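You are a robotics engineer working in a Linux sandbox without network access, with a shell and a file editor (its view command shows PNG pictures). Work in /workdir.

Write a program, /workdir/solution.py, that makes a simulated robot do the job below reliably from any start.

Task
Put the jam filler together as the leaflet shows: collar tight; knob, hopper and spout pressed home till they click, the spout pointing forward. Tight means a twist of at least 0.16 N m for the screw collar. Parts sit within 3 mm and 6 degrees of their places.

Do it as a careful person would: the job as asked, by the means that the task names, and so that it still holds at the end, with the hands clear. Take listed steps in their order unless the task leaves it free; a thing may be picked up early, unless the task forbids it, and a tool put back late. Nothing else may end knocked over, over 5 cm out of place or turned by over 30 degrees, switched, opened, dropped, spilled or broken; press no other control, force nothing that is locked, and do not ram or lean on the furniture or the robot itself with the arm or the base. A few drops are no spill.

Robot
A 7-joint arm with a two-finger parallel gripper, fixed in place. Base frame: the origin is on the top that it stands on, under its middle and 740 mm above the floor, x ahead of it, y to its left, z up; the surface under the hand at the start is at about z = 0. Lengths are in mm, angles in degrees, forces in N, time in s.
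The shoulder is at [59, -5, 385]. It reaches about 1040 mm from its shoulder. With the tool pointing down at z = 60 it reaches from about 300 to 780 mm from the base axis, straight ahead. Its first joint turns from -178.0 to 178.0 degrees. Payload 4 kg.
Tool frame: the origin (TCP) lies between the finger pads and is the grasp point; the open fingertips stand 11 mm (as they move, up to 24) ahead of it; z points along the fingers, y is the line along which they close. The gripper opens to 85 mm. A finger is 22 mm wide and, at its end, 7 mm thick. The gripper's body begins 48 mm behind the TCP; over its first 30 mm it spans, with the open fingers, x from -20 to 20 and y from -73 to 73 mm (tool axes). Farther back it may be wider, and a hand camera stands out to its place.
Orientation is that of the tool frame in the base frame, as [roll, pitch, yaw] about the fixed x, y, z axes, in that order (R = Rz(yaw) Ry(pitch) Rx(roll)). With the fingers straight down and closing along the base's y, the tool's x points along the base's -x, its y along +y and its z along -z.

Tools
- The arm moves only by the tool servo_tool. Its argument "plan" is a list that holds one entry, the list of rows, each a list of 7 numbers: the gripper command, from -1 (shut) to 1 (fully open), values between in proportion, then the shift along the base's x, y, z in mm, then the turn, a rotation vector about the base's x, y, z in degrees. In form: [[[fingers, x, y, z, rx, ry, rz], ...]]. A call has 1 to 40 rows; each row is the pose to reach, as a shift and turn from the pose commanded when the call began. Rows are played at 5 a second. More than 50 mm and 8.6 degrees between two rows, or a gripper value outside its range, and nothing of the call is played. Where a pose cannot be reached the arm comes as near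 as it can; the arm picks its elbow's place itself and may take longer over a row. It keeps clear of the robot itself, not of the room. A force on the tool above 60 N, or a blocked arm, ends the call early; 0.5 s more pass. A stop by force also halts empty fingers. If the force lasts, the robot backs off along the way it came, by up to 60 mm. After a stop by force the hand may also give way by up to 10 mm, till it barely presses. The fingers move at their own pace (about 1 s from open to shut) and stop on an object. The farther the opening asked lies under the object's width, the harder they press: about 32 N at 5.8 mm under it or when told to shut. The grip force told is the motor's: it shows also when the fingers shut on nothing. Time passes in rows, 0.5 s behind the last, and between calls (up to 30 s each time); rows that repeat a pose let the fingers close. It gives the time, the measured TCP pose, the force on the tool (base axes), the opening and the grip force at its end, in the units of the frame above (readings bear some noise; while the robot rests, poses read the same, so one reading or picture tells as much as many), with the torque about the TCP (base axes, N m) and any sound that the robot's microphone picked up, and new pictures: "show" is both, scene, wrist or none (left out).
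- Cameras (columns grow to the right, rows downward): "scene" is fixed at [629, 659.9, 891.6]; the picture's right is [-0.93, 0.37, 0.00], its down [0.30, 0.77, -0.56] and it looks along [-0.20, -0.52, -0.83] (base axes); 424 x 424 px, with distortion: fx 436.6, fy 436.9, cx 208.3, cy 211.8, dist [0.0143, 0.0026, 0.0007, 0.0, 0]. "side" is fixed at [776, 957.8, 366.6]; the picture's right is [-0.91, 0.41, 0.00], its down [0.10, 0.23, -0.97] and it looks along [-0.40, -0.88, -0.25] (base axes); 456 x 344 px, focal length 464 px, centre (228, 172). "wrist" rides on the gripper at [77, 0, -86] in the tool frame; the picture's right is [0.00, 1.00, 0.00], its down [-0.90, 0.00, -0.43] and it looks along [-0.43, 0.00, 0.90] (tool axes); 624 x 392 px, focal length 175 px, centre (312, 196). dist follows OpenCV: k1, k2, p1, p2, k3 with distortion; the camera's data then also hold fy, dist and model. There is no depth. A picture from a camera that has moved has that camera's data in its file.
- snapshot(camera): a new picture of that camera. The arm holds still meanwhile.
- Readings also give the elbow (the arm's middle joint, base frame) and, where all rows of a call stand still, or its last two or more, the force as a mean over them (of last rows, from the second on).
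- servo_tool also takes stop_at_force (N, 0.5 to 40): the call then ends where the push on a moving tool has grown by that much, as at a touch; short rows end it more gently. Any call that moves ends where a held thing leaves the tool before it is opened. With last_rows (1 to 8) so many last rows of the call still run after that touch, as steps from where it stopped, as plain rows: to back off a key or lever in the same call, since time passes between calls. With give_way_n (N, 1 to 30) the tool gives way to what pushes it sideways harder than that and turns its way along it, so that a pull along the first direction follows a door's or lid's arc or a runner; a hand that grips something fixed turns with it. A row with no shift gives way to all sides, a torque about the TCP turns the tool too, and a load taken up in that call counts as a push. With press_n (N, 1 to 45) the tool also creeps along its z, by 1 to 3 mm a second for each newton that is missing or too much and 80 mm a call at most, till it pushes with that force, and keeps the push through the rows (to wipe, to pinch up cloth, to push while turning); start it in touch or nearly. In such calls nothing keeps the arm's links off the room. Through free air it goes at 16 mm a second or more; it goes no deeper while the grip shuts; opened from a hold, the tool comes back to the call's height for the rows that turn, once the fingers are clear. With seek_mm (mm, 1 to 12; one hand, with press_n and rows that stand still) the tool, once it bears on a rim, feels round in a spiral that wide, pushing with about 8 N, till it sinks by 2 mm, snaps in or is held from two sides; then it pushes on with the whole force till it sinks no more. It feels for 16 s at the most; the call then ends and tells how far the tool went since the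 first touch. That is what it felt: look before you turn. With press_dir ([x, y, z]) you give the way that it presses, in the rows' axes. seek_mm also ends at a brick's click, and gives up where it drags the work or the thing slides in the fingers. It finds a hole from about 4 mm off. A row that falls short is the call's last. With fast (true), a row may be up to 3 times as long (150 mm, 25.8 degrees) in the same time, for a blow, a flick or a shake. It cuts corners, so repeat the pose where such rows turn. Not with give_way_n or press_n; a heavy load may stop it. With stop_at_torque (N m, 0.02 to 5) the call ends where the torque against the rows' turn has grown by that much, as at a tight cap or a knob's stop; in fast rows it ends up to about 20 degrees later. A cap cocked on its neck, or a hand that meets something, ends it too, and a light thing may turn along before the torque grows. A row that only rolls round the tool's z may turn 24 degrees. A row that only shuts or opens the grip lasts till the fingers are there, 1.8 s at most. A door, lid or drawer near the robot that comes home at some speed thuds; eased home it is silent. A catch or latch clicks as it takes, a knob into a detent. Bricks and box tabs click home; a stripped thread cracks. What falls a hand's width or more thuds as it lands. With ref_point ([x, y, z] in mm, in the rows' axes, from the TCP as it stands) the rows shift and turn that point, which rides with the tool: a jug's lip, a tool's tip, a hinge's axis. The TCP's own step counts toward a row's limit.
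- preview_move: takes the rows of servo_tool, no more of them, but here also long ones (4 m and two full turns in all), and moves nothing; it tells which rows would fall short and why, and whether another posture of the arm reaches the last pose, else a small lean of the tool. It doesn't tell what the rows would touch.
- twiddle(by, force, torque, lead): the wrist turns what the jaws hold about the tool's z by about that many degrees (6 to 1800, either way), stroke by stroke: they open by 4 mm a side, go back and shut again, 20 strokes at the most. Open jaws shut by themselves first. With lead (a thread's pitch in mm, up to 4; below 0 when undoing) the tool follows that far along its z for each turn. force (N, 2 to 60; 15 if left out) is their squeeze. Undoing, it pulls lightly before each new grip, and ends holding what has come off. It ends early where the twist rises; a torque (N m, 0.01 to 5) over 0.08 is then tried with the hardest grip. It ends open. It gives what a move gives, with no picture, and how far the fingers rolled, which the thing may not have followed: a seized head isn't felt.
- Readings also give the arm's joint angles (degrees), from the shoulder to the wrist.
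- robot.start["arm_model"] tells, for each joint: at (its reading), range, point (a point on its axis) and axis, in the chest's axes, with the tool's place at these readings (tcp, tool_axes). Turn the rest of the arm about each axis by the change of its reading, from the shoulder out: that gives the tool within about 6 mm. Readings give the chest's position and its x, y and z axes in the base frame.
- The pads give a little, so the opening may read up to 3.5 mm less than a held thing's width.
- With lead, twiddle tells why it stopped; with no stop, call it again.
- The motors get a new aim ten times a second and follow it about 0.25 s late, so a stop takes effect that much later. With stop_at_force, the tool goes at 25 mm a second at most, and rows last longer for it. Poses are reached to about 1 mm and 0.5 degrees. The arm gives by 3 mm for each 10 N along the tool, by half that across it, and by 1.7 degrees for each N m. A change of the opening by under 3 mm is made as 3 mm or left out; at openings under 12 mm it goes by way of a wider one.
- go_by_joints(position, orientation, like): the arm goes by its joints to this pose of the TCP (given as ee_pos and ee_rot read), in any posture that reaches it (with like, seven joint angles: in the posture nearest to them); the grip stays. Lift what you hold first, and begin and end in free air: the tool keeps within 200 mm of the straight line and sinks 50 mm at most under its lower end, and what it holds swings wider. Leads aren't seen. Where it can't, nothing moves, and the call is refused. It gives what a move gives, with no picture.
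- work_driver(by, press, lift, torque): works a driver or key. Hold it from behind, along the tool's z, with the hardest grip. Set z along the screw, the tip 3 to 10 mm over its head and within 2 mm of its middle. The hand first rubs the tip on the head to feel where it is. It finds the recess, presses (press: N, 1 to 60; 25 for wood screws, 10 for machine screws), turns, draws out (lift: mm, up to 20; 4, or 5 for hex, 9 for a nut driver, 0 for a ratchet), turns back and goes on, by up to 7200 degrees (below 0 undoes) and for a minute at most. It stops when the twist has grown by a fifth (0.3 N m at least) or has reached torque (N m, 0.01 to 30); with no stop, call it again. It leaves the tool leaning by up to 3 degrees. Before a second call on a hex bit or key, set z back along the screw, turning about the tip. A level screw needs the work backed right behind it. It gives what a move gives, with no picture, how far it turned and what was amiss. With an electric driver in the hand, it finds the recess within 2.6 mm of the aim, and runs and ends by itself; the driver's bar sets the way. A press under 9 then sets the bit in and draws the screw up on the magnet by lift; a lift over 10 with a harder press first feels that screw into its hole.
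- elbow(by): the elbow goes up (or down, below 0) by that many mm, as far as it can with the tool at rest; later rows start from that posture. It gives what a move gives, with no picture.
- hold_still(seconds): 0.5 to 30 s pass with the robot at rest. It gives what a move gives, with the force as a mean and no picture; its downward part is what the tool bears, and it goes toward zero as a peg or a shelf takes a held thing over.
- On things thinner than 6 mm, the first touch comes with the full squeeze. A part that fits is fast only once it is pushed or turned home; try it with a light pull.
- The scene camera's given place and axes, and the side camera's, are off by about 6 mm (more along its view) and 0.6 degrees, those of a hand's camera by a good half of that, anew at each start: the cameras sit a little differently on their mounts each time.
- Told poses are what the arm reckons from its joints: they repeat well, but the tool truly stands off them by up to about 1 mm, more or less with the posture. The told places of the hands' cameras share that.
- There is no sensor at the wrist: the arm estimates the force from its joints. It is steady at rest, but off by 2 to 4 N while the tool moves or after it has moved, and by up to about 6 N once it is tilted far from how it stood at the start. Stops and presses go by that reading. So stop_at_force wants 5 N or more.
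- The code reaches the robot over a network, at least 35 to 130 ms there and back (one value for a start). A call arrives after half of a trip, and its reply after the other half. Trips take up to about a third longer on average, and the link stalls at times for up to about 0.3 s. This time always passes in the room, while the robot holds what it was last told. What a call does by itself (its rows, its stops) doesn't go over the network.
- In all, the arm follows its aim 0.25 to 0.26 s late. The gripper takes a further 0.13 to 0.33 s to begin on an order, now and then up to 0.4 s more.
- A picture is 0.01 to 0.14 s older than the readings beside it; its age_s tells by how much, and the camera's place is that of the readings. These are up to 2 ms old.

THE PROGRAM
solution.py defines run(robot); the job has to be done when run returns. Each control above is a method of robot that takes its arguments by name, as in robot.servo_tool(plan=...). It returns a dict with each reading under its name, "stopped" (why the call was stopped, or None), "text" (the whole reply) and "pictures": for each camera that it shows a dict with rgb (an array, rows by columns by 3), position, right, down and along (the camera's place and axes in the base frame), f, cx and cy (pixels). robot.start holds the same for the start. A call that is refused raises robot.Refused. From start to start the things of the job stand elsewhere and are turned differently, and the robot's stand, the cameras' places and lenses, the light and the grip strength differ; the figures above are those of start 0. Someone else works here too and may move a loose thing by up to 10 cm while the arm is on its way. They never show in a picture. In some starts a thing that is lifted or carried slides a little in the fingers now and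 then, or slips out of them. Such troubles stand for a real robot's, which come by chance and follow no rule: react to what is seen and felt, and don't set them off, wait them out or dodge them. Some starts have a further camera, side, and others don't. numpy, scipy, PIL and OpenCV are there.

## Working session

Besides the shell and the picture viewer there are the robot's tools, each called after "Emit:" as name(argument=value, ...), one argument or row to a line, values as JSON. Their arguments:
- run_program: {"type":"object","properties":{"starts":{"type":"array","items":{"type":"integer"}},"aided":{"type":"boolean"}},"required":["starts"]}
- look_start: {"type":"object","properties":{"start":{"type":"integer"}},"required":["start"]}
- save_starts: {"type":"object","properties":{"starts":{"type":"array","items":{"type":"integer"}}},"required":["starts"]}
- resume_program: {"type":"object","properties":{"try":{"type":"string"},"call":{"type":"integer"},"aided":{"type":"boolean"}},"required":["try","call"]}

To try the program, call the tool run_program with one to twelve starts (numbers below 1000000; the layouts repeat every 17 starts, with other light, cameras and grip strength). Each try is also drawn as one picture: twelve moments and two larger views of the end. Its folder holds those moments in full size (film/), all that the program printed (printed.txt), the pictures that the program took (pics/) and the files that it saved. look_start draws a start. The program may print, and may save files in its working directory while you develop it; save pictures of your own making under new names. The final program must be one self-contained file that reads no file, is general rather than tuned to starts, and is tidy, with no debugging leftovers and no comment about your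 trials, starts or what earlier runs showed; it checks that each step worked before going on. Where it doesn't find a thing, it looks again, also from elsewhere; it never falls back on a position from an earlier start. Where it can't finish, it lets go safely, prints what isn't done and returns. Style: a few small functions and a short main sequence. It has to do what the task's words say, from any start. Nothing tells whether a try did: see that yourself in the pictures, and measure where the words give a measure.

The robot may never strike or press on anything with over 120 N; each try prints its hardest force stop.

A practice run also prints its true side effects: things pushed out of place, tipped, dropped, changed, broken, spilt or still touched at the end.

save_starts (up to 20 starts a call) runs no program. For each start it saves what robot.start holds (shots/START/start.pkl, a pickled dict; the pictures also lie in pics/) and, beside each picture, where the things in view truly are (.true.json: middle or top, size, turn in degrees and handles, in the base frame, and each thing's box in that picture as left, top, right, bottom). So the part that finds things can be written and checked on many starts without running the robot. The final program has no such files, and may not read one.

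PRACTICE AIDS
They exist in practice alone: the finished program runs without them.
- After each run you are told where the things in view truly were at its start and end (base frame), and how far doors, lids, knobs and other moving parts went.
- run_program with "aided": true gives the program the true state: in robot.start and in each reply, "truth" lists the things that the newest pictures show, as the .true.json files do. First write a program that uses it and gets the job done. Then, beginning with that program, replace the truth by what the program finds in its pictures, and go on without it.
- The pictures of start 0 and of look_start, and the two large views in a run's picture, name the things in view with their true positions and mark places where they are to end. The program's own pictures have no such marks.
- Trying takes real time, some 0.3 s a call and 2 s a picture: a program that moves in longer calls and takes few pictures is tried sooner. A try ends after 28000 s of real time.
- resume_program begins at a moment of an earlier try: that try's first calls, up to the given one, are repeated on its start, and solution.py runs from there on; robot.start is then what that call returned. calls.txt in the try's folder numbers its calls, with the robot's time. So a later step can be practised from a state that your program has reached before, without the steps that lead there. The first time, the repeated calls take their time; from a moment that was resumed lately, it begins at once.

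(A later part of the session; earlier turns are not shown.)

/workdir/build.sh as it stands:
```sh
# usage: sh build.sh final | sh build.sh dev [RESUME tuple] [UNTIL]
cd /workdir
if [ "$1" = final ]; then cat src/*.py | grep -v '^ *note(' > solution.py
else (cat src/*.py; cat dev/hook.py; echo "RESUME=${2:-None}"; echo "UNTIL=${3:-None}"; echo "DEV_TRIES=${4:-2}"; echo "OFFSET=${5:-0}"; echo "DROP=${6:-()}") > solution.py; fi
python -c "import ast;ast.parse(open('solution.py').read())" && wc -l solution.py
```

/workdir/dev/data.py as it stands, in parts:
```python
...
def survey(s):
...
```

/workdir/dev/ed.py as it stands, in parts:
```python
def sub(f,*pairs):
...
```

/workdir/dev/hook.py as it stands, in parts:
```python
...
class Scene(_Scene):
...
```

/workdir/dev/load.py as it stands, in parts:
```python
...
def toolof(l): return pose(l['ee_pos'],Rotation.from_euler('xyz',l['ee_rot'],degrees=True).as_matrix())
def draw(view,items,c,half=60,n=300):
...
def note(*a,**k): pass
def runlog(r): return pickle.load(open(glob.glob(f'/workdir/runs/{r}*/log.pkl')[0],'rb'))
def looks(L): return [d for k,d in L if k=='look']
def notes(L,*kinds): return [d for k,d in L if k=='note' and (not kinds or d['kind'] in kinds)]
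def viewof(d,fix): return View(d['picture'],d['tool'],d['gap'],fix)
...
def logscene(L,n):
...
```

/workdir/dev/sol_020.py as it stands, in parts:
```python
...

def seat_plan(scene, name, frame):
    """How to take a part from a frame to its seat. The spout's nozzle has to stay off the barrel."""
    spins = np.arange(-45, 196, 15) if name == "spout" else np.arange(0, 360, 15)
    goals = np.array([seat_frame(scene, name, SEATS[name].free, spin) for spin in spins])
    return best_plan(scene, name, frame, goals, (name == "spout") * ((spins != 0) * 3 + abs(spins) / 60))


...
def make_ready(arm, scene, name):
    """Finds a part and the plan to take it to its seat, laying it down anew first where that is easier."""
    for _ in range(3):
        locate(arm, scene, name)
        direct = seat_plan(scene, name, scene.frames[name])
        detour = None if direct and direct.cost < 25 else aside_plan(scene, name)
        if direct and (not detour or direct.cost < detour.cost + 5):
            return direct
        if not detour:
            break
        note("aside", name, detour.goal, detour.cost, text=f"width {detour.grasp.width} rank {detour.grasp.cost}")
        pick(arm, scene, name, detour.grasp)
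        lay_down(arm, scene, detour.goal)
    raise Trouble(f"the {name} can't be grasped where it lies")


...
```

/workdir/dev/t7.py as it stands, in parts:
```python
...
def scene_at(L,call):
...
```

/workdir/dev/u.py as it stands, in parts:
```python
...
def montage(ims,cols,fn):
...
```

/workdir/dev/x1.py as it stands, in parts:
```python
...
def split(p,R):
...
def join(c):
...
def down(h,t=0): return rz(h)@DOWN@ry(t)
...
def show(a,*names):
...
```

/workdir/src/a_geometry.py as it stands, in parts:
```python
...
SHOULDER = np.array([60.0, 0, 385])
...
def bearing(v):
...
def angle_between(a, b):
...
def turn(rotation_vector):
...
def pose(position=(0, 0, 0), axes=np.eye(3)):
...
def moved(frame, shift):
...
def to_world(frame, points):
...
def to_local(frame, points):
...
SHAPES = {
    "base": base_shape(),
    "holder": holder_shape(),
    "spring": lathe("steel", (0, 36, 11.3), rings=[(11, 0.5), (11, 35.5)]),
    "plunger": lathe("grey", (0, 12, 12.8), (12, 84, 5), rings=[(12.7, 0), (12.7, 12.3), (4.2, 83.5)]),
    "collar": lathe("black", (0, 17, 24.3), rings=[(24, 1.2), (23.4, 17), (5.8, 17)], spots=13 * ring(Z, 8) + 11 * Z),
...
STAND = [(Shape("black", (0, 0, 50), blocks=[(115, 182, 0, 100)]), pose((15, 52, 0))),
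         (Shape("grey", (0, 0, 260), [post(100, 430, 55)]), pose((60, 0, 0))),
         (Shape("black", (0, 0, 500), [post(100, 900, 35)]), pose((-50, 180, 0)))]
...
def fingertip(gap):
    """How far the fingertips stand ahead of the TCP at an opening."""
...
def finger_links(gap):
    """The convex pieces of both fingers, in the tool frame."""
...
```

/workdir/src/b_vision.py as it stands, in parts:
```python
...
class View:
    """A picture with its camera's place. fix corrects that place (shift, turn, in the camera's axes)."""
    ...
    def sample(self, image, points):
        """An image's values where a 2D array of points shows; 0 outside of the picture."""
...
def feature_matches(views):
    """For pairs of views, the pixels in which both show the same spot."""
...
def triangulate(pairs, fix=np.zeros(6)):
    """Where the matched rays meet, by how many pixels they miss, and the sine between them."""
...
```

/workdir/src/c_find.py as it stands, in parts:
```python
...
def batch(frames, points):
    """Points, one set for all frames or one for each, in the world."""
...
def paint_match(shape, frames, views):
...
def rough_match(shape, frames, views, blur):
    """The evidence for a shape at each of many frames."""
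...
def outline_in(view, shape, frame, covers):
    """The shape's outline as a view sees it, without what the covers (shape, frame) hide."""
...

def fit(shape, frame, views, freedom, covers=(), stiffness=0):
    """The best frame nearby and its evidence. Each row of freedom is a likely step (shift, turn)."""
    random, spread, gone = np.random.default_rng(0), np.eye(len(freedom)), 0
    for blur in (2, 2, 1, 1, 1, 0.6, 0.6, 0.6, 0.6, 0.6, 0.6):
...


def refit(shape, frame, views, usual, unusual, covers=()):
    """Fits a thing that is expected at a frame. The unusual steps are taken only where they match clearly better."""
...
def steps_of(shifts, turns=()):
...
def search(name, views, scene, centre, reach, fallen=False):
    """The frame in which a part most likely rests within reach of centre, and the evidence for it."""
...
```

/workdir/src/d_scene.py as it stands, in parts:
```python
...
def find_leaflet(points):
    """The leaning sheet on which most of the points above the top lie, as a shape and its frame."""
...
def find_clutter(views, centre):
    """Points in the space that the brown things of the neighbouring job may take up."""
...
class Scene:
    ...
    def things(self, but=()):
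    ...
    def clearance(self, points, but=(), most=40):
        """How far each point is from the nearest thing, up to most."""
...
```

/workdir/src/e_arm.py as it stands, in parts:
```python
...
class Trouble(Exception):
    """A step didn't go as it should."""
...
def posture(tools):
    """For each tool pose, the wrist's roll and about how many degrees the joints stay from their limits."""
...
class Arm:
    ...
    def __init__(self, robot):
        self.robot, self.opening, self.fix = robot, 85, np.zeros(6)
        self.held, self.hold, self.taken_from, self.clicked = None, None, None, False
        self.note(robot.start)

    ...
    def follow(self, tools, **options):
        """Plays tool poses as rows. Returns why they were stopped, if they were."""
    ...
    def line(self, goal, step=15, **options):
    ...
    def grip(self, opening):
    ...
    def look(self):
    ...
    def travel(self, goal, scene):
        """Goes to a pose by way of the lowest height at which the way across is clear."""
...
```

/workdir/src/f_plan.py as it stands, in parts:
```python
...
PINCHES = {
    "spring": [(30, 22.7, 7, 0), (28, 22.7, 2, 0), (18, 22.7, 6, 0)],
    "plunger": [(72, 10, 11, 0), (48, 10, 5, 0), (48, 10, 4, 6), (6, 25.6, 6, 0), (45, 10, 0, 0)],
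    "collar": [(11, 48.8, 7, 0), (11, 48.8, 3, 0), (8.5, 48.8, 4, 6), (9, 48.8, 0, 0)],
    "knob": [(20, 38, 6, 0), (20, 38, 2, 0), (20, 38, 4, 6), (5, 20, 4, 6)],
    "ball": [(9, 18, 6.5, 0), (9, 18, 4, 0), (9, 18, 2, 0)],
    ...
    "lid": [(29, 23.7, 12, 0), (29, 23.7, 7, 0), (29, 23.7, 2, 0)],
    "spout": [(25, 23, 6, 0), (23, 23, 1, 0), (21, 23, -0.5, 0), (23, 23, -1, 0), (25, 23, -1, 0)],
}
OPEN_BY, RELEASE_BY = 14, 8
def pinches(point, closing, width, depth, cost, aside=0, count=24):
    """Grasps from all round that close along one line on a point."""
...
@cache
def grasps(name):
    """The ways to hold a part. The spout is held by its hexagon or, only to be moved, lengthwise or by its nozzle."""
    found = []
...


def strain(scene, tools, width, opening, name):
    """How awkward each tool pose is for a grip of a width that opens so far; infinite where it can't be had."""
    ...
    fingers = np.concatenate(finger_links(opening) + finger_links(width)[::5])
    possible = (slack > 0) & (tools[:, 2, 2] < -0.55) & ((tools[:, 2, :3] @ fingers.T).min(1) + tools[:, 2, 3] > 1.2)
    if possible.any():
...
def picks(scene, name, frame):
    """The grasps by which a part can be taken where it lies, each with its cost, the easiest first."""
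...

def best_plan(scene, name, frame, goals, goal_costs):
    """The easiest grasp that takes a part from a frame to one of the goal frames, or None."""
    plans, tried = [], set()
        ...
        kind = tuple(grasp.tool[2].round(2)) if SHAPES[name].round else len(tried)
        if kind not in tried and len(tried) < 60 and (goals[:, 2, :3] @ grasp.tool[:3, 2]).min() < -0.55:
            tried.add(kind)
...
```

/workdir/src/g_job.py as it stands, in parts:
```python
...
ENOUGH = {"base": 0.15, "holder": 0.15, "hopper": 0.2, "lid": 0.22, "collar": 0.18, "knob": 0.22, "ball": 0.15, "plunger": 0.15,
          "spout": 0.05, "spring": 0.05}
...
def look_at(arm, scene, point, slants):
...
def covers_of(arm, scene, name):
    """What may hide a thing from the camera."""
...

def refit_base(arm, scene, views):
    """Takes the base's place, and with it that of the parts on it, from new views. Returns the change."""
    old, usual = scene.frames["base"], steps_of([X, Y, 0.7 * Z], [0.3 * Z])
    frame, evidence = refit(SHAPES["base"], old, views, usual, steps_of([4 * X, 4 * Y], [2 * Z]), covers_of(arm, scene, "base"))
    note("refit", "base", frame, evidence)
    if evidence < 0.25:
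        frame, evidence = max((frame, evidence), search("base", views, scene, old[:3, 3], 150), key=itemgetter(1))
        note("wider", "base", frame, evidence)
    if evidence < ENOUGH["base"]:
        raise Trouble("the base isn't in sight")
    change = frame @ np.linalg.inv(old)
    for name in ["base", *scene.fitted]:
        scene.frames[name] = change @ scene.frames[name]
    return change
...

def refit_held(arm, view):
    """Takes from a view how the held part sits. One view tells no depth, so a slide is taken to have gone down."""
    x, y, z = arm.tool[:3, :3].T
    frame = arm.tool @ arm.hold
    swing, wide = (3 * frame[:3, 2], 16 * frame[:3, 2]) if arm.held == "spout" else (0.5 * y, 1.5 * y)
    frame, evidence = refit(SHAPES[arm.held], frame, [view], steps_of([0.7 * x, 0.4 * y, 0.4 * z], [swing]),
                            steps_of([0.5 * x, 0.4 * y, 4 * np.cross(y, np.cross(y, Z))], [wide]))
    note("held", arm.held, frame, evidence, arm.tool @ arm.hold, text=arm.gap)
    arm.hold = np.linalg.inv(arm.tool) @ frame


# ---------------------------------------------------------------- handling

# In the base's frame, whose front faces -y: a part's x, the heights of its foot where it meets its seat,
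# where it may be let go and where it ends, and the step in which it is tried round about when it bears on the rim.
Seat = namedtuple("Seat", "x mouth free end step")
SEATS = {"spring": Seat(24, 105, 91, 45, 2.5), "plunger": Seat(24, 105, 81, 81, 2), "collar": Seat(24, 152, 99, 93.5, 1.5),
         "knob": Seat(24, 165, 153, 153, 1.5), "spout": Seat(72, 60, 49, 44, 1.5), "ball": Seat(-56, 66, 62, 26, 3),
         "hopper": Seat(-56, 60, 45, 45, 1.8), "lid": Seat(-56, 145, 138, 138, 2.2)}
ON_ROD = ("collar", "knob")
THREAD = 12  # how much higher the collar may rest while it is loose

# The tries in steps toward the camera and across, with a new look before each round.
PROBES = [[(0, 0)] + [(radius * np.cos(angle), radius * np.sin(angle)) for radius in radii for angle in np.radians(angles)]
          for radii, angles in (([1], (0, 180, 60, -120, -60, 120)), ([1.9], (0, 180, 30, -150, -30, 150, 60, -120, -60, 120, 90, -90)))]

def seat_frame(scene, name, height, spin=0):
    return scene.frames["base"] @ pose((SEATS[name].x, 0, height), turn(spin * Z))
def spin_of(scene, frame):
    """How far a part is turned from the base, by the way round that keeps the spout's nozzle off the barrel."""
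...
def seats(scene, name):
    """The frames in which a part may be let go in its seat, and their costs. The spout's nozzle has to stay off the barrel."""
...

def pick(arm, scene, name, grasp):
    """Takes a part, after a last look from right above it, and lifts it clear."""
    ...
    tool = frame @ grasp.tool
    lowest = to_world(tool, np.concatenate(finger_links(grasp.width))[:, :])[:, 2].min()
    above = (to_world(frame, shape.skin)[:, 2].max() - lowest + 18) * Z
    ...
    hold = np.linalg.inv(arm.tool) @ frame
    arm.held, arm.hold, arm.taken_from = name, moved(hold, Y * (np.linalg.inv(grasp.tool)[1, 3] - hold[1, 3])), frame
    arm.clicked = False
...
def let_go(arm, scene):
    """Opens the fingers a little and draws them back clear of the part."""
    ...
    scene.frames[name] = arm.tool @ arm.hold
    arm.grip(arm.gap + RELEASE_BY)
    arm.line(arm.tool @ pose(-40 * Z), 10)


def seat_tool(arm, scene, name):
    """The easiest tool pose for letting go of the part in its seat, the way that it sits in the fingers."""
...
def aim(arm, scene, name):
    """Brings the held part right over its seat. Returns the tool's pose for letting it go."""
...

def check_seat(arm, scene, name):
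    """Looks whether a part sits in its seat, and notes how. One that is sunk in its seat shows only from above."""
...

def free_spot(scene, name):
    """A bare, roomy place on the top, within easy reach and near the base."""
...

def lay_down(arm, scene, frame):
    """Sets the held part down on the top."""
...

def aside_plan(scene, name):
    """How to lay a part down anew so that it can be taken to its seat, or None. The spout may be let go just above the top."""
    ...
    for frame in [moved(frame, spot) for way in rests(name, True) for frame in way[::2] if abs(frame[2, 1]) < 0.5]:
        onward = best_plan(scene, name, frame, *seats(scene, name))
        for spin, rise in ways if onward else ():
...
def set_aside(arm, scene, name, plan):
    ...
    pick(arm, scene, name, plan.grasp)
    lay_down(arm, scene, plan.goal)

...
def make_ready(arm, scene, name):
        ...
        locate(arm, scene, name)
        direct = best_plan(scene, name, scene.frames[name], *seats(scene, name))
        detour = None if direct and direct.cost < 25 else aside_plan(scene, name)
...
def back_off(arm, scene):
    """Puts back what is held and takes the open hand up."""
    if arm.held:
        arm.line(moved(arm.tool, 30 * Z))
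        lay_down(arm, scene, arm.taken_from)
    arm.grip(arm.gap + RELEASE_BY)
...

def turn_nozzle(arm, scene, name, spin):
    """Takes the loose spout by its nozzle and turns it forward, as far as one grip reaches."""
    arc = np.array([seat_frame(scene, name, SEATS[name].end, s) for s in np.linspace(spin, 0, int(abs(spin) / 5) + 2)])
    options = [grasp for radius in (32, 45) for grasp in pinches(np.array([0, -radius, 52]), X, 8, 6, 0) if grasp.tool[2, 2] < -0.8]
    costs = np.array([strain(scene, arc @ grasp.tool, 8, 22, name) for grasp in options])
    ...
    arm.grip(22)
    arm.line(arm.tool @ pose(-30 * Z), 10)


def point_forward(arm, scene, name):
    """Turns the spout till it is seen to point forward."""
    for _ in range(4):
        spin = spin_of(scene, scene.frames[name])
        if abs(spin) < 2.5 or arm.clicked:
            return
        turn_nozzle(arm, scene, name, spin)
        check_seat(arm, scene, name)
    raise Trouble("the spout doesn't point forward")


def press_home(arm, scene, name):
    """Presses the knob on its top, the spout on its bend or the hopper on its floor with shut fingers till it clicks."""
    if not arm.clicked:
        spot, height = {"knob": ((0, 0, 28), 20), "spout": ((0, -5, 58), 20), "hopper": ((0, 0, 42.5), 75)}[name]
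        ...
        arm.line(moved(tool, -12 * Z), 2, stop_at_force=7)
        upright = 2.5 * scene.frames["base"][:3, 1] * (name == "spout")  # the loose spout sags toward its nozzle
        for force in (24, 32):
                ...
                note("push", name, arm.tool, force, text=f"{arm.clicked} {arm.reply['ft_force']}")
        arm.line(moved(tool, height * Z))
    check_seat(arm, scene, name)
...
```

View /workdir/v/a.png

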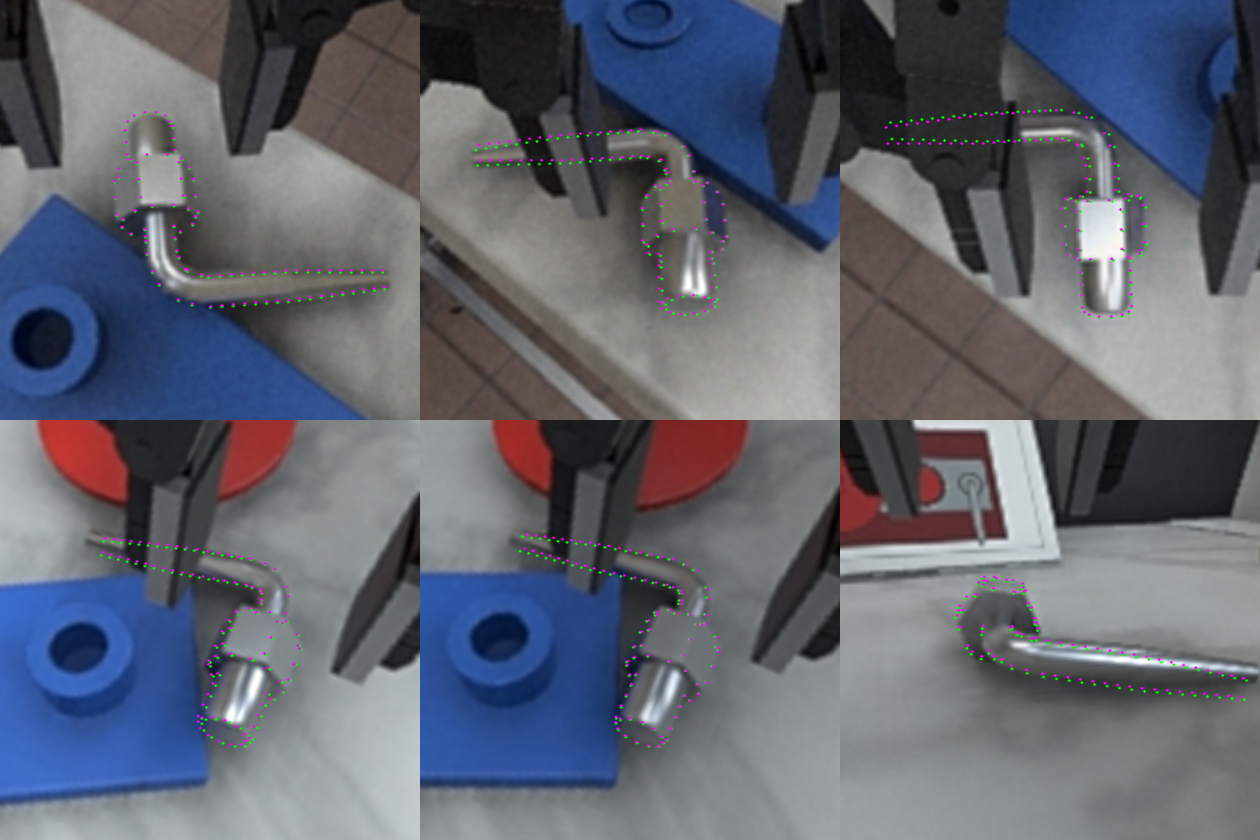

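```bash
cd /workdir && cat dev/ed.py dev/t14.py && cat > /tmp/e1.py <<'E'
exec(open('/workdir/dev/ed.py').read())
sub('f_','''    "spout": [(25, 23, 6, 0), (23, 23, 1, 0), (21, 23, -0.5, 0), (23, 23, -1, 0), (25, 23, -1, 0)],
''','',
('@cache\ndef grasps(name):','def strain('),'''def spout_grasps():
    """Grasps on the hexagon, ranked by how much of it the pads cover, and others that serve only to move the spout."""
    for spin, height, depth in product(np.add.outer((0, 60, 120), (-6, 0, 6, 30)).flat, (20, 22, 25), (0, 1.5, 3, 4.5, 6)):
        closing, askew = turn(spin * Z) @ Y, abs((spin + 30) % 60 - 30)
        width = round(23 * np.cos(np.radians(askew)))
        halves = np.array([[side * out * np.cross(closing, Z) + z * Z for out in (0, 2, 4, 6) for z in range(18, 33)] for side in (-1, 1)])
        for grasp in pinches(height * Z, closing, width, depth, 0, count=48):
            x, _, z = to_local(grasp.tool, halves).T
            covered = ((abs(x) < 11) & (z < fingertip(width))).mean(0).min()
            if covered > 0.3:
                yield grasp._replace(cost=10 * (1 - covered) + askew % 30 / 15)
    for depth in (4, 2, 0):
        yield from pinches(np.array([0, -4, 29]), Z, 58, depth + 3, 7 - depth / 2)
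        yield from pinches(np.array([0, -24, 54]), Z, 8, depth, 8 - depth / 2)


@cache
def grasps(name):
    """The ways to hold a part."""
    if name == "spout":
        return list(spout_grasps())
    return [grasp for rank, (height, width, depth, aside) in enumerate(PINCHES[name])
            for closing in turn(np.outer(np.arange(0, 180, 15), Z)) @ Y for offset in ((-43, 43) if width == 5 else (0,))
            for grasp in pinches(height * Z + offset * closing, closing, width, depth, 0.5 * rank, aside)]


''',
'tools[:, 2, 3] > 1.2)','tools[:, 2, 3] > 0.5)',
'def best_plan(scene, name, frame, goals, goal_costs):\n    """The easiest grasp that takes a part from a frame to one of the goal frames, or None."""',
'def best_plan(scene, name, frame, goals, goal_costs, tilt=56):\n    """The easiest grasp that takes a part from a frame to one of the goal frames with at most that tilt, or None."""',
'len(tried) < 60 and (goals[:, 2, :3] @ grasp.tool[:3, 2]).min() < -0.55','len(tried) < 100 and (goals[:, 2, :3] @ grasp.tool[:3, 2]).min() < -np.cos(np.radians(tilt))')
sub('e_','self.held, self.hold, self.taken_from, self.clicked','self.held, self.hold, self.taken_with, self.clicked')
sub('g_',('def refit_base(arm, scene, views):','    change = frame @'),'''def refit_base(arm, scene, views):
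    """Takes the base's place, and with it that of the parts on it, from new views. Returns the change."""
    shape, old, covers = SHAPES["base"], scene.frames["base"], covers_of(arm, scene, "base")
    if sum(in_sight(shape, old, view, covers) for view in views) < 0.12:
        return np.eye(4)
    frame, evidence = refit(shape, old, views, steps_of([X, Y, 0.7 * Z], [0.3 * Z]), steps_of([4 * X, 4 * Y], [2 * Z]), covers)
    note("refit", "base", frame, evidence, text=f"sight {sum(in_sight(shape, old, view, covers) for view in views):.2f}")
    if evidence < 0.2:
        frame, evidence = max((frame, evidence), search("base", views, scene, old[:3, 3], 150), key=itemgetter(1))
        note("wider", "base", frame, evidence)
    if evidence < ENOUGH["base"]:
        raise Trouble("the base isn't in sight")
''',
('def refit_held(arm, view):','# ---------------------------------------------------------------- handling'),'''def refit_held(arm, view):
    """Takes from a view how the held part sits. One view tells no depth, so a slide is taken to have gone down."""
    x, y, z = arm.tool[:3, :3].T
    shape, frame = SHAPES[arm.held], arm.tool @ arm.hold
    axis, rolls = frame[:3, 2], arm.held == "spout"
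    if rolls and arm.gap < 21.3:
        frame, evidence = fit_on_flats(frame, view)
    else:
        frame, evidence = refit(shape, frame, [view], steps_of([0.7 * x, 0.4 * y, 0.4 * z], [3 * axis if rolls else 0.5 * y]),
                                steps_of([0.5 * x, 0.4 * y, 4 * np.cross(y, np.cross(y, Z))], [6 * axis if rolls else 1.5 * y]))
    note("held", arm.held, frame, evidence, arm.tool @ arm.hold, text=arm.gap)
    arm.hold = np.linalg.inv(arm.tool) @ frame


def fit_on_flats(frame, view):
    """Fits the held spout whose hexagon has rolled onto its flats, either way round."""
    closing, axis = view.tool[:3, 1], frame[:3, 2]
    out, askew = np.cross(closing, axis), bearing(closing @ frame[:3, :3]) % 60
    starts = [moved(frame @ pose(axes=turn(roll * Z)), shift * out) for roll in (askew, askew - 60) if abs(roll) < 45 for shift in (-3, 0, 3)]
    steps = steps_of([1.5 * out, 0.4 * closing, 1.5 * axis], [2 * axis, 2 * closing])
    return max((fit(SHAPES["spout"], start, [view], steps, stiffness=0.005) for start in starts), key=itemgetter(1))


''',
'Seat(72, 60, 49, 44, 1.5)','Seat(72, 60, 51, 44, 1.5)',
('# The tries in steps toward','def seat_frame'),'''# The tries in steps toward the camera, where a picture tells least, and across. Each round begins with a new look.
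LATTICE = sorted(((i + j % 2 / 2, 0.87 * j) for i in range(-4, 5) for j in range(-2, 3)), key=lambda p: np.hypot(p[0] / 2.3, p[1]))
PROBES = LATTICE[:9], LATTICE[:1] + LATTICE[9:23]


''',
'def pick(arm','''def seat_plan(scene, name, frame):
    """How to take a part from a frame to its seat, or None. A tilted hand has too poor a hold on the hopper's wall."""
    return best_plan(scene, name, frame, *seats(scene, name), 20 if name == "hopper" else 56)


def pick(arm''',
'finger_links(grasp.width))[:, :])','finger_links(grasp.width)))',
'arm.held, arm.hold, arm.taken_from = name, moved(hold, Y * (np.linalg.inv(grasp.tool)[1, 3] - hold[1, 3])), frame','arm.held, arm.hold, arm.taken_with = name, moved(hold, Y * (np.linalg.inv(grasp.tool)[1, 3] - hold[1, 3])), tool',
'''    arm.grip(arm.gap + RELEASE_BY)
    arm.line(arm.tool @ pose(-40 * Z), 10)
''','''    arm.grip(arm.gap + RELEASE_BY)
    fingers, shares = to_world(arm.tool, np.concatenate(finger_links(arm.gap))), np.linspace(0.1, 1, 10)[:, None, None]
    way = max((-40 * arm.tool[:3, 2], 40 * Z), key=lambda way: scene.clearance(fingers + shares * way, most=1).min())
    arm.line(moved(arm.tool, way), 10)
''',
('def lay_down(arm','def aside_plan'),'''def lay_down(arm, scene, tool):
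    """Sets the held part down on the top."""
    arm.travel(moved(tool, 30 * Z), scene)
    arm.line(moved(tool, -1 * Z), 3, stop_at_force=7)
    let_go(arm, scene)


def put_by(arm, scene):
    """Sets the held part down on a free spot, the way up that it was taken."""
    spot, heart = free_spot(scene, arm.held), to_world(arm.hold, SHAPES[arm.held].heart)
    tools = np.array([pose(spot - axes @ heart, axes) for axes in turn(np.outer(np.arange(0, 360, 15), Z)) @ arm.taken_with[:3, :3]])
    tools[:, 2, 3] += 1 - batch(tools, arm.points())[..., 2].min(1)
    costs = np.minimum(strain(scene, tools, arm.gap, arm.gap + RELEASE_BY, arm.held), 60) + 100 * (posture(tools)[1] < 0)
    lay_down(arm, scene, moved(tools[costs.argmin()], -2 * Z))


''',
'onward = best_plan(scene, name, frame, *seats(scene, name))','onward = seat_plan(scene, name, frame)',
'direct = best_plan(scene, name, scene.frames[name], *seats(scene, name))','direct = seat_plan(scene, name, scene.frames[name])',
'lay_down(arm, scene, plan.goal)','lay_down(arm, scene, plan.goal @ np.linalg.inv(arm.hold))',
'''    """Puts back what is held and takes the open hand up."""''','''    """Sets down what is held and takes the open hand up."""''',
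'lay_down(arm, scene, arm.taken_from)','put_by(arm, scene)',
('def turn_nozzle(','    options = ['),'''def turn_nozzle(arm, scene, name, spin, goal):
    """Takes the loose spout by its nozzle and turns it toward a goal. Returns the spin to which one grip reached."""
    spins = np.linspace(spin, goal, int(abs(spin - goal) / 5) + 2)
    arc = np.array([seat_frame(scene, name, SEATS[name].end, s) for s in spins])
''',
'''    arm.line(arm.tool @ pose(-30 * Z), 10)
''','''    arm.line(arm.tool @ pose(-30 * Z), 10)
    return spins[reached[best] - 1]
''',
('def point_forward(','def press_home('),'''def point_forward(arm, scene, name):
    """Turns the spout till it is seen to point forward, allowing for how far it was left off the last aim."""
    bias = 0
    for tolerance in (2.5, 2.5, 3, 3.5, 4):
        spin = spin_of(scene, scene.frames[name])
        if abs(spin) < tolerance or arm.clicked:
            return
        aimed = turn_nozzle(arm, scene, name, spin - bias, -bias)
        check_seat(arm, scene, name)
        bias = np.clip(spin_of(scene, scene.frames[name]) - aimed, -5, 5)
    raise Trouble("the spout doesn't point forward")


''',
('        upright = 2.5 *','        arm.line(moved(tool, height * Z))'),'''        sag = 3 * (name == "spout")  # the loose spout leans toward its nozzle
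        for force, x, y in PUSHES:
            if not arm.clicked:
                shift = (tool[:3, 3] + scene.frames["base"][:3, :3] @ [x, y + sag, 0] - arm.tool[:3, 3]) * [1, 1, 0]
                arm.follow([moved(arm.tool, share * shift) for share in np.linspace(0, 1, 7)], press_n=force, press_dir=[0, 0, -1])
                note("push", name, arm.tool, force, text=f"{arm.clicked} {arm.reply['ft_force']} {((arm.tool - tool)[:3, 3] @ scene.frames['base'][:3, :3]).round(1)}")
''',
'def press_home(','''# The forces with which a part is pressed, and how far it is rocked in the base's x and y meanwhile.
PUSHES = [(24, 0, 0), (26, 0, 0), (30, 0, 0), (30, 0, 1.5), (30, 1.5, 0), (30, -1.5, 0), (32, 0, -1)]


def press_home(''',
('def check_seat(','def free_spot('),'''def seen_seated(arm, scene, name, slants):
    """Looks whether a part sits in its seat, and notes how."""
    shape, seat, sunk = SHAPES[name], SEATS[name], name in SUNK
    scene.frames[name] = seat_frame(scene, name, seat.end)
    views = look_at(arm, scene, to_world(scene.frames[name], shape.skin[:, 2].max() * Z), slants)
    refit_base(arm, scene, views)
    frames = np.array([seat_frame(scene, name, seat.end + rise, spin) for rise in range(THREAD + 1 if name == "collar" else 1)
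                       for spin in range(0, 360, 360 if shape.round else 3)])
    expected = frames[rough_match(shape, frames, views, 1).argmax()]
    steps = steps_of([X, Y, Z / 2 if sunk else 3 * Z], [] if shape.round else [2 * X, 2 * Y, 3 * Z])
    frame, evidence = fit(shape, expected, views, steps, covers_of(arm, scene, name), 0.005)
    coloured = shape.colour == "steel" or paint_match(shape, frame[None], views)[0] > 0.3
    note("seated", name, frame, evidence, expected, text=f"paint {paint_match(shape, frame[None], views)[0]:.2f}")
    scene.frames[name] = frame
    return coloured and evidence > 0.13 and (sunk or np.linalg.norm((frame - expected)[:3, 3]) < 3)


def check_seat(arm, scene, name):
    """Makes sure that a part sits in its seat, by a second look where the first doesn't show it."""
    scene.fitted.add(name)
    if not any(seen_seated(arm, scene, name, slants) for slants in ([(0,), (0, 0)] if name in SUNK else [(55, 0), (30, 55, 55)])):
        scene.fitted.remove(name)
        raise Trouble(f"the {name} doesn't sit in its place")


''',
'ON_ROD = ("collar", "knob")\n','ON_ROD = ("collar", "knob")\nSUNK = ("spring", "ball")  # these show only from above\n')
sub('c_','def fit(shape','''def in_sight(shape, frame, view, covers):
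    """About what share of a shape's edges a view can show."""
    points = to_world(frame, outline_in(view, shape, frame, covers)[0])
    return view.sample(view.free, points[None]).sum() / len(shape.points) if len(points) else 0


def fit(shape''')
E
python /tmp/e1.py && sh build.sh dev None None 3 && cat > dev/q5.py <<'E'
exec(open('/workdir/dev/load.py').read())
for r in ('023_start7','023_start9','023_start5'):
    L=runlog(r); LK={d['call']:d for d in looks(L)}; out=[]
    for n in notes(L,'refit'):
        if n['name']!='base': continue
        v=viewof(LK[n['call']],n['fix']); sc=logscene(L,n)
        cov=sc.things(['base',n['held']])+([(SHAPES[n['held']],v.tool@n['hold'])] if n['held'] else [])
        out.append(f"{n['held']}:{in_sight(SHAPES['base'],n['frame'],v,cov):.2f}/{n['value']:.2f}")
    print(r,' '.join(out))
t=time.time(); print(len(grasps('spout')),time.time()-t)
E
python dev/q5.py
```

```text
def sub(f,*pairs):
    p=f'/workdir/src/{f}'; import glob; p=glob.glob(p+'*')[0]; s=open(p).read()
    for a,b in zip(pairs[::2],pairs[1::2]):
        if isinstance(a,tuple):
            i=s.index(a[0]); j=s.index(a[1],i) if a[1] else len(s); s=s[:i]+b+s[j:]
        else:
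            assert s.count(a)==1,(s.count(a),a); s=s.replace(a,b)
    open(p,'w').write(s)
# can the planner get every part from every fallen rest to its seat?
exec(open('/workdir/dev/t7.py').read().split("if __name__")[0])
import sys
L=runlog(sys.argv[1]); states={d['step'][1]:d['call'] for k,d in L if k=='state'}
for name in sys.argv[2:]:
    sc=scene_at(L,states[name]); spot=free_spot(sc,name)
    for way,att in enumerate(rests(name,True)):
        for F in att[::10]:
            sc.frames[name]=moved(F,spot+[20,10,0]); t=time.time(); out=f"{name} tilt {angle_between(F[:3,2],Z):.0f} yaw {bearing(F[:3,2]):.0f}:"
            for _ in range(3):
                d=best_plan(sc,name,sc.frames[name],*seats(sc,name)); a=None if d and d.cost<25 else aside_plan(sc,name)
                if d and (not a or d.cost<a.cost+5):
                    out+=f" SEAT cost {d.cost:.1f} rank {d.grasp.cost} tilts {angle_between((sc.frames[name]@d.grasp.tool)[:3,2],-Z):.0f},{angle_between((d.goal@d.grasp.tool)[:3,2],-Z):.0f}"; break
                if not a: out+=' NONE'; break
                out+=f" aside cost {a.cost:.1f} rank {a.grasp.cost} to {angle_between(a.goal[:3,2],Z):.0f} tilts {angle_between((sc.frames[name]@a.grasp.tool)[:3,2],-Z):.0f},{angle_between((a.goal@a.grasp.tool)[:3,2],-Z):.0f};"; sc.frames[name]=a.goal
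            print(out,f"{time.time()-t:.0f}s",flush=True)
1560 solution.py
023_start7 None:0.44/0.38 spring:0.80/0.44 spring:0.70/0.44 None:0.73/0.50 plunger:0.71/0.43 plunger:0.64/0.48 None:0.73/0.45 collar:0.72/0.42 collar:0.64/0.44 None:0.64/0.43 None:0.56/0.51 None:0.64/0.47 knob:0.60/0.47 knob:0.58/0.46 None:0.61/0.47 None:0.56/0.48 None:0.61/0.51 spout:0.40/0.24 spout:0.41/0.33 spout:0.41/0.25 spout:0.41/0.33 spout:0.70/0.41 spout:0.66/0.33 None:0.43/0.42 None:0.49/0.33 None:0.57/0.42 None:0.51/0.42 None:0.31/0.40 ball:0.62/0.42 ball:0.56/0.38 None:0.51/0.50 hopper:0.04/0.01 hopper:0.14/0.14 hopper:0.04/0.00
023_start9 None:0.43/0.34 spring:0.73/0.43 spring:0.61/0.46 None:0.73/0.46 plunger:0.73/0.43 plunger:0.67/0.45 None:0.73/0.48 collar:0.72/0.45 collar:0.65/0.43 None:0.60/0.41 None:0.55/0.47 None:0.60/0.43 knob:0.67/0.47 knob:0.66/0.46 None:0.61/0.47 None:0.53/0.46 None:0.61/0.45 spout:0.38/0.34 spout:0.41/0.22 None:0.57/0.39 None:0.49/0.41 None:0.34/0.35 None:0.49/0.41 None:0.34/0.36 ball:0.57/0.45 ball:0.48/0.41 None:0.52/0.49 hopper:0.06/0.05 hopper:0.05/0.05 hopper:0.05/0.05
023_start5 None:0.70/0.39 spring:0.73/0.47 spring:0.60/0.49 None:0.73/0.50 plunger:0.79/0.47 plunger:0.70/0.47 None:0.73/0.50 collar:0.75/0.37 collar:0.66/0.39 None:0.60/0.47 None:0.64/0.52 None:0.60/0.47 knob:0.68/0.51 knob:0.67/0.48 None:0.61/0.47 None:0.55/0.49 None:0.61/0.48 spout:0.72/0.30 spout:0.67/0.31 None:0.55/0.39 None:0.37/0.45 None:0.54/0.40 None:0.37/0.45 None:0.54/0.41 ball:0.56/0.46 ball:0.39/0.42 None:0.42/0.48 hopper:0.47/0.36 hopper:0.41/0.37 None:0.25/0.36 None:0.39/0.42 None:0.22/0.36 lid:0.42/0.37 lid:0.39/0.40 None:0.24/0.37
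14128 1.1608009338378906
```

```bash
cd /workdir && python - <<'E'
exec(open('/workdir/dev/ed.py').read())
sub('g_','for view in views) < 0.12:','for view in views) < 0.18:')
E
cat dev/t7.py; cat dev/t1.py; ls dev dev/*.pkl
```

```text
exec(open('/workdir/dev/load.py').read())
def scene_at(L,call):
    st=[d for k,d in L if k=='state' and d['call']<=call][-1]; sc=Scene(); n=[d for d in notes(L) if d['call']<=call][-1]
    sc.frames,sc.fitted=dict(n['frames']),set(n["fitted"]); sc.others=STAND+[(Shape('grey',(0,0,0),blocks=b),f) for b,f in st['others']]; sc.clutter=cKDTree(st['clutter'])
    sc.views=[viewof(d,st['fix']) for d in looks(L)[:7]]
    return sc
if __name__=='__main__':
    L=runlog('016_start2'); sc=scene_at(L,27)
    for c,g in picks(sc,'spring',sc.frames['spring'])[:6]: print(round(c,2),g.cost,g.tool[:3,2])
    sc=scene_at(L,178); P=picks(sc,'spout',sc.frames['spout']); print(len(P))
    for c,g in P[:12]: print(round(c,2),g.cost,g.width,g.tool[:3,2])
exec(open('/workdir/dev/load.py').read())
import data
FIX=pickle.load(open('/workdir/dev/fix.pkl','rb'))
for s in eval(sys.argv[1]):
    S,T=data.survey(s); V=[View(p,toolof(l),l['finger_gap'],FIX[s]) for p,l in S]
    c=np.mean([l['ee_pos'] for p,l in S],0); out=[]
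    sc=Scene()
    P,miss,sine=triangulate(feature_matches(V)); lf=find_leaflet(P[(abs(miss)<1)&(sine>.12)]); sc.others=STAND+lf
    cache=f'/workdir/dev/fr{s}.pkl'
    names=['base','holder','hopper','lid','collar','knob','ball','plunger','spout','spring']
    if len(sys.argv)>2:
        sc.frames=pickle.load(open(cache,'rb')); names=sys.argv[2].split(',')
        for n in names: sc.frames.pop(n,None)
    for n in names:
        F,e=search(n,V,sc,heart_of(sc,'base') if n!='base' else c,370 if n!='base' else 520); sc.frames[n]=F; d=np.linalg.norm(mid(n,F)-T[n]['centre'])
        if n in('spout','spring','plunger') or d>10: out.append(f"{n[:4]} {d:.1f} {e:.2f}"+(f" tilt {angle_between(F[:3,2],Z):.0f}/{T[n]['tilt']}" if n=='spout' else ''))
    if len(sys.argv)==2: pickle.dump(sc.frames,open(cache,'wb'))
    print(s,' | '.join(out),flush=True)
dev/cal2.pkl
dev/fix.pkl
dev/fr0.pkl
dev/fr1.pkl
dev/fr10.pkl
dev/fr11.pkl
dev/fr12.pkl
dev/fr13.pkl
dev/fr14.pkl
dev/fr15.pkl
dev/fr16.pkl
dev/fr2.pkl
dev/fr3.pkl
dev/fr4.pkl
dev/fr5.pkl
dev/fr6.pkl
dev/fr7.pkl
dev/fr8.pkl
dev/fr9.pkl

dev:
ba0.py
cal2.pkl
data.py
ed.py
fix.pkl
fr0.pkl
fr1.pkl
fr10.pkl
fr11.pkl
fr12.pkl
fr13.pkl
fr14.pkl
fr15.pkl
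fr16.pkl
fr2.pkl
fr3.pkl
fr4.pkl
fr5.pkl
fr6.pkl
fr7.pkl
fr8.pkl
fr9.pkl
hook.py
load.py
ov.py
par.sh
q1.py
q2.py
q3.py
q4.py
q5.py
slides.py
sol_020.py
t1.py
t10.py
t11.py
t12.py
t13.py
t14.py
t15.py
t16.py
t17.py
t18.py
t2.py
t3.py
t4.py
t5.py
t6.py
t7.py
t8.py
t9.py
u.py
x0.py
x1.py
x2.py
```

```bash
cd /workdir && cat > dev/t19.py <<'E'
# spout (or other) plans in all layouts, from the old surveys
exec(open('/workdir/dev/load.py').read())
import data
FIX=pickle.load(open('/workdir/dev/fix.pkl','rb'))
name=sys.argv[2] if len(sys.argv)>2 else 'spout'
def desc(sc,p):
    F=sc.frames[name]; g=p.grasp; tip=to_world(g.tool,[0,0,fingertip(g.width)])
    return f"cost {p.cost:.1f} rank {g.cost:.1f} w{g.width} tip {tip[[0,2]].round(1)} tilts {angle_between((F@g.tool)[:3,2],-Z):.0f},{angle_between((p.goal@g.tool)[:3,2],-Z):.0f} cam {'up' if (p.goal@g.tool)[2,0]>0 else 'down'} spin {spin_of(sc,p.goal):.0f}"
for s in eval(sys.argv[1]):
    S,T=data.survey(s); V=[View(p,toolof(l),l['finger_gap'],FIX[s]) for p,l in S]
    sc=Scene(); P,miss,sine=triangulate(feature_matches(V)); sc.others=STAND+find_leaflet(P[(abs(miss)<1)&(sine>.12)]); sc.views=V
    sc.frames=pickle.load(open(f'/workdir/dev/fr{s}.pkl','rb')); sc.clutter=cKDTree(np.r_[find_clutter(V,sc.frames['base'][:3,3]),np.zeros((1,3))])
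    for n in list(SEATS)[:list(SEATS).index(name)]: sc.frames[n]=seat_frame(sc,n,SEATS[n].end); sc.fitted.add(n)
    t=time.time(); out=f"{s}:"
    for _ in range(3):
        d=seat_plan(sc,name,sc.frames[name]); a=None if d and d.cost<25 else aside_plan(sc,name)
        if d and (not a or d.cost<a.cost+5): out+=" SEAT "+desc(sc,d); break
        if not a: out+=' NONE'; break
        out+=" aside "+desc(sc,a)+f" (direct {d and round(d.cost)});"; sc.frames[name]=a.goal
    print(out,f"{time.time()-t:.0f}s",flush=True)
E
cat dev/par.sh; time sh dev/par.sh dev/t19.py
```

```text
export OMP_NUM_THREADS=1 OPENBLAS_NUM_THREADS=1
(python $1 "range(0,17,2)" $2 > v/o1.txt 2>&1 &  python $1 "range(1,17,2)" $2 > v/o2.txt 2>&1; wait); sort -n -s v/o1.txt v/o2.txt
0: SEAT cost 21.6 rank 5.8 w23 tip [ 0. 22.] tilts 28,52 cam up spin 0 1s
1: SEAT cost 13.9 rank 2.7 w20 tip [-3.1 22.3] tilts 32,52 cam down spin 0 1s
2: SEAT cost 13.9 rank 3.1 w23 tip [-3.6 22.3] tilts 36,52 cam down spin 0 1s
3: aside cost 37.0 rank 6.8 w20 tip [-1.3 25.4] tilts 26,27 cam up spin -45 (direct None); SEAT cost 13.2 rank 1.9 w23 tip [-3.6 20.2] tilts 53,37 cam down spin 0 11s
4: SEAT cost 19.3 rank 6.4 w23 tip [-1.2 24.1] tilts 25,52 cam down spin 15 0s
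5: aside cost 26.4 rank 1.6 w23 tip [-5.9 25.8] tilts 10,8 cam up spin 190 (direct None); SEAT cost 19.7 rank 4.1 w23 tip [ 0. 20.] tilts 53,37 cam up spin 45 16s
6: SEAT cost 14.2 rank 3.1 w23 tip [-3.6 22.3] tilts 33,52 cam down spin 0 0s
7: SEAT cost 15.8 rank 4.6 w23 tip [-1.2 21.1] tilts 35,52 cam up spin 0 0s
8: SEAT cost 13.7 rank 3.1 w23 tip [-3.6 22.3] tilts 36,52 cam up spin 0 1s
9: NONE 10s
10: SEAT cost 14.6 rank 4.7 w23 tip [-2.4 23.2] tilts 31,52 cam up spin 0 0s
11: SEAT cost 14.7 rank 3.6 w23 tip [ 0. 20.] tilts 54,30 cam down spin 0 1s
12: aside cost 29.4 rank 6.0 w20 tip [-1.3 19.6] tilts 15,27 cam up spin -15 (direct None); SEAT cost 12.0 rank 1.3 w23 tip [-4.8 21.3] tilts 38,52 cam up spin 0 12s
13: NONE 11s
14: aside cost 25.4 rank 2.5 w23 tip [-4.5 22. ] tilts 13,7 cam up spin 132 (direct None); SEAT cost 15.1 rank 3.9 w23 tip [-1.1 20.9] tilts 45,45 cam up spin 0 12s
15: aside cost 30.5 rank 2.0 w20 tip [-3.6 18.3] tilts 26,32 cam up spin -15 (direct None); SEAT cost 11.8 rank 1.5 w23 tip [-3.7 20.2] tilts 53,38 cam up spin 0 13s
16: SEAT cost 19.7 rank 5.5 w23 tip [ 0. 22.] tilts 40,45 cam up spin 0 0s
real	1m12.094s
user	1m48.568s
sys	0m1.940s
```

```bash
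cd /workdir && cat > dev/t20.py <<'E'
# plans from logged close looks: run name
exec(open('/workdir/dev/t7.py').read().split("if __name__")[0])
exec(open('/workdir/dev/t19.py').read().split("for s in eval")[0].split("name=sys")[1].split('\n',1)[1])
name=sys.argv[2]
for r in sys.argv[1].split(','):
    L=runlog(r)
    for n in [n for n in notes(L,'close') if n['name']==name and n['value']>.05]:
        sc=scene_at(L,n['call']); sc.frames[name]=n['frame']; t=time.time(); out=f"{r} {n['call']}:"
        for _ in range(3):
            d=seat_plan(sc,name,sc.frames[name]); a=None if d and d.cost<25 else aside_plan(sc,name)
            if d and (not a or d.cost<a.cost+5): out+=" SEAT "+desc(sc,d); break
            if not a: out+=' NONE'; break
            out+=" aside "+desc(sc,a)+f" (direct {d and round(d.cost)});"; sc.frames[name]=a.goal
        print(out,f"{time.time()-t:.0f}s",flush=True)
E
python dev/t20.py 023_start9,023_start0,023_start5,021_start12 spout & python dev/t20.py 023_start9,023_start7 hopper;  python dev/t20.py 022_start13,023_start7,020_start1,020_start3,020_start4 spout; wait
```

```text
023_start9 317: aside cost 12.2 rank 0.5 w5 tip [-39.7  97.8] tilts 45,45 cam down spin 135 (direct None); SEAT cost 3.1 rank 0.0 w5 tip [37.2 78. ] tilts 0,0 cam up spin 255 14s
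023_start9 341: aside cost 12.2 rank 0.5 w5 tip [-39.7  97.8] tilts 45,45 cam down spin 135 (direct None); SEAT cost 3.1 rank 0.0 w5 tip [37.2 78. ] tilts 0,0 cam up spin 255 14s
023_start9 181: aside cost 30.2 rank 6.3 w20 tip [-1.3 21.8] tilts 22,24 cam up spin 117 (direct None); SEAT cost 12.3 rank 1.3 w23 tip [-4.8 21.3] tilts 38,53 cam up spin 0 29s
023_start9 365: aside cost 12.2 rank 0.5 w5 tip [27.6 97.8] tilts 45,45 cam down spin 270 (direct None); SEAT cost 3.1 rank 0.0 w5 tip [-11.1  78. ] tilts 0,0 cam up spin 30 13s
023_start9 198: NONE 23s
023_start9 219: SEAT cost 16.3 rank 5.7 w23 tip [ 0. 22.] tilts 45,45 cam up spin 0 0s
023_start7 401: aside cost 12.7 rank 0.5 w5 tip [-43.4  97.8] tilts 45,45 cam down spin 191 (direct None); SEAT cost 3.5 rank 0.0 w5 tip [30.4 78. ] tilts 0,0 cam up spin -15 13s
023_start7 425: aside cost 12.7 rank 0.5 w5 tip [-43.   97.8] tilts 45,45 cam down spin 176 (direct None); SEAT cost 3.5 rank 0.0 w5 tip [37.2 78. ] tilts 0,0 cam down spin -30 13s
023_start0 185: aside cost 28.5 rank 6.5 w23 tip [-1.5 19.8] tilts 12,10 cam down spin -40 (direct None); SEAT cost 14.5 rank 3.9 w23 tip [-1.1 20.9] tilts 45,45 cam up spin 0 32s
023_start7 449: aside cost 12.8 rank 0.5 w5 tip [-43.4  97.8] tilts 45,45 cam down spin 191 (direct None); SEAT cost 3.5 rank 0.0 w5 tip [30.4 78. ] tilts 0,0 cam up spin -15 18s
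022_start13 191: NONE 23s
023_start0 202: SEAT cost 25.3 rank 5.2 w23 tip [ 0. 20.] tilts 39,53 cam down spin 30 29s
023_start0 219: SEAT cost 22.1 rank 4.7 w23 tip [ 0. 20.] tilts 44,45 cam down spin 30 1s
022_start13 216: aside cost 30.0 rank 3.4 w23 tip [ 4.3 26.2] tilts 16,15 cam up spin -86 (direct None); SEAT cost 20.3 rank 4.7 w23 tip [ 2.4 23.2] tilts 38,53 cam up spin 120 20s
023_start5 235: aside cost 27.9 rank 1.2 w23 tip [-5.9 25.8] tilts 13,10 cam up spin -50 (direct None); SEAT cost 21.2 rank 4.2 w23 tip [-1.2 21.1] tilts 38,53 cam up spin 45 27s
023_start5 256: SEAT cost 17.7 rank 3.1 w23 tip [-3.6 22.3] tilts 37,53 cam down spin 45 1s
022_start13 236: aside cost 39.2 rank 1.2 w23 tip [ 2.9 26.6] tilts 15,43 cam up spin -38 (direct None); SEAT cost 18.4 rank 1.3 w23 tip [ 4.8 21.3] tilts 41,53 cam up spin 120 19s
021_start12 178: NONE 21s
021_start12 198: SEAT cost 15.4 rank 4.6 w23 tip [-1.2 21.1] tilts 39,53 cam up spin 0 0s
022_start13 256: aside cost 38.3 rank 1.2 w23 tip [ 2.9 26.6] tilts 15,43 cam up spin -38 (direct None); SEAT cost 18.4 rank 1.3 w23 tip [ 4.8 21.3] tilts 41,53 cam up spin 120 19s
022_start13 278: SEAT cost 23.9 rank 5.2 w23 tip [ 0. 20.] tilts 41,53 cam up spin 105 0s
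022_start13 284: SEAT cost 24.2 rank 4.2 w23 tip [ 1.2 21.1] tilts 39,53 cam up spin 105 1s
023_start7 176: SEAT cost 15.7 rank 4.6 w23 tip [-1.2 21.1] tilts 36,53 cam up spin 0 0s
023_start7 309: SEAT cost 14.7 rank 3.1 w23 tip [-3.6 22.3] tilts 39,53 cam up spin 0 1s
020_start1 176: SEAT cost 22.7 rank 5.8 w23 tip [ 0. 22.] tilts 37,53 cam down spin 30 0s
020_start3 184: NONE 10s
020_start3 192: NONE 10s
020_start3 200: NONE 10s
020_start3 220: SEAT cost 15.9 rank 4.6 w23 tip [-1.2 21.1] tilts 38,53 cam down spin 0 0s
020_start4 176: SEAT cost 23.4 rank 5.8 w23 tip [ 0. 22.] tilts 38,53 cam down spin 30 0s
```

```bash
cd /workdir && cat > dev/q6.py <<'E'
exec(open('/workdir/dev/t7.py').read().split("if __name__")[0])
ims=[]
for r,c in (('023_start9',198),('021_start12',178),('020_start3',184),('023_start0',185),('020_start4',176),('020_start1',176)):
    L=runlog(r); n=[n for n in notes(L,'close') if n['call']==c][0]; sc=scene_at(L,c); F=sc.frames['spout']=n['frame']
    P=picks(sc,'spout',F); print(r,'up in spout frame',F[2,:3],'hex z',to_world(F,25*Z),'r',np.hypot(*(F[:3,3]-SHOULDER)[:2]).round(),len(P),[(round(c,1),g.width,round(g.cost,1)) for c,g in P[:5]])
    v=viewof([d for d in looks(L) if d['call']<=c][-3],n['fix'])
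    ims.append(draw(v,[(SHAPES['spout'],F)],to_world(F,[0,-15,30]),130,420))
montage(ims,3,'v/a.png')
E
python dev/q6.py
```

```text
023_start9 up in spout frame [ 0.98  0.17 -0.04] hex z [ 749.   -124.16   10.67] r 725.0 0 []
021_start12 up in spout frame [0.99 0.04 0.13] hex z [127.92 789.69  10.94] r 787.0 0 []
020_start3 up in spout frame [0.99 0.08 0.08] hex z [ 289.28 -435.63   -0.7 ] r 470.0 0 []
023_start0 up in spout frame [0.97 0.21 0.14] hex z [618.14 307.22  11.79] r 651.0 75 [(np.float64(11.5), 23, np.float64(6.5)), (np.float64(11.5), 23, np.float64(6.5)), (np.float64(11.6), 23, np.float64(6.3)), (np.float64(11.6), 23, np.float64(6.3)), (np.float64(11.7), 23, np.float64(4.5))]
020_start4 up in spout frame [0.99 0.16 0.  ] hex z [562.2  263.65  10.37] r 575.0 283 [(np.float64(3.6), 23, np.float64(1.1)), (np.float64(3.9), 23, np.float64(1.6)), (np.float64(4.0), 23, np.float64(1.1)), (np.float64(4.0), 23, np.float64(1.6)), (np.float64(4.1), 23, np.float64(1.9))]
020_start1 up in spout frame [ 0.99 -0.11  0.01] hex z [194.75 708.36   9.75] r 727.0 130 [(np.float64(8.8), 58, 5.0), (np.float64(9.1), 23, np.float64(4.9)), (np.float64(9.2), 23, np.float64(4.9)), (np.float64(9.3), 23, np.float64(5.4)), (np.float64(9.5), 23, np.float64(5.4))]
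```

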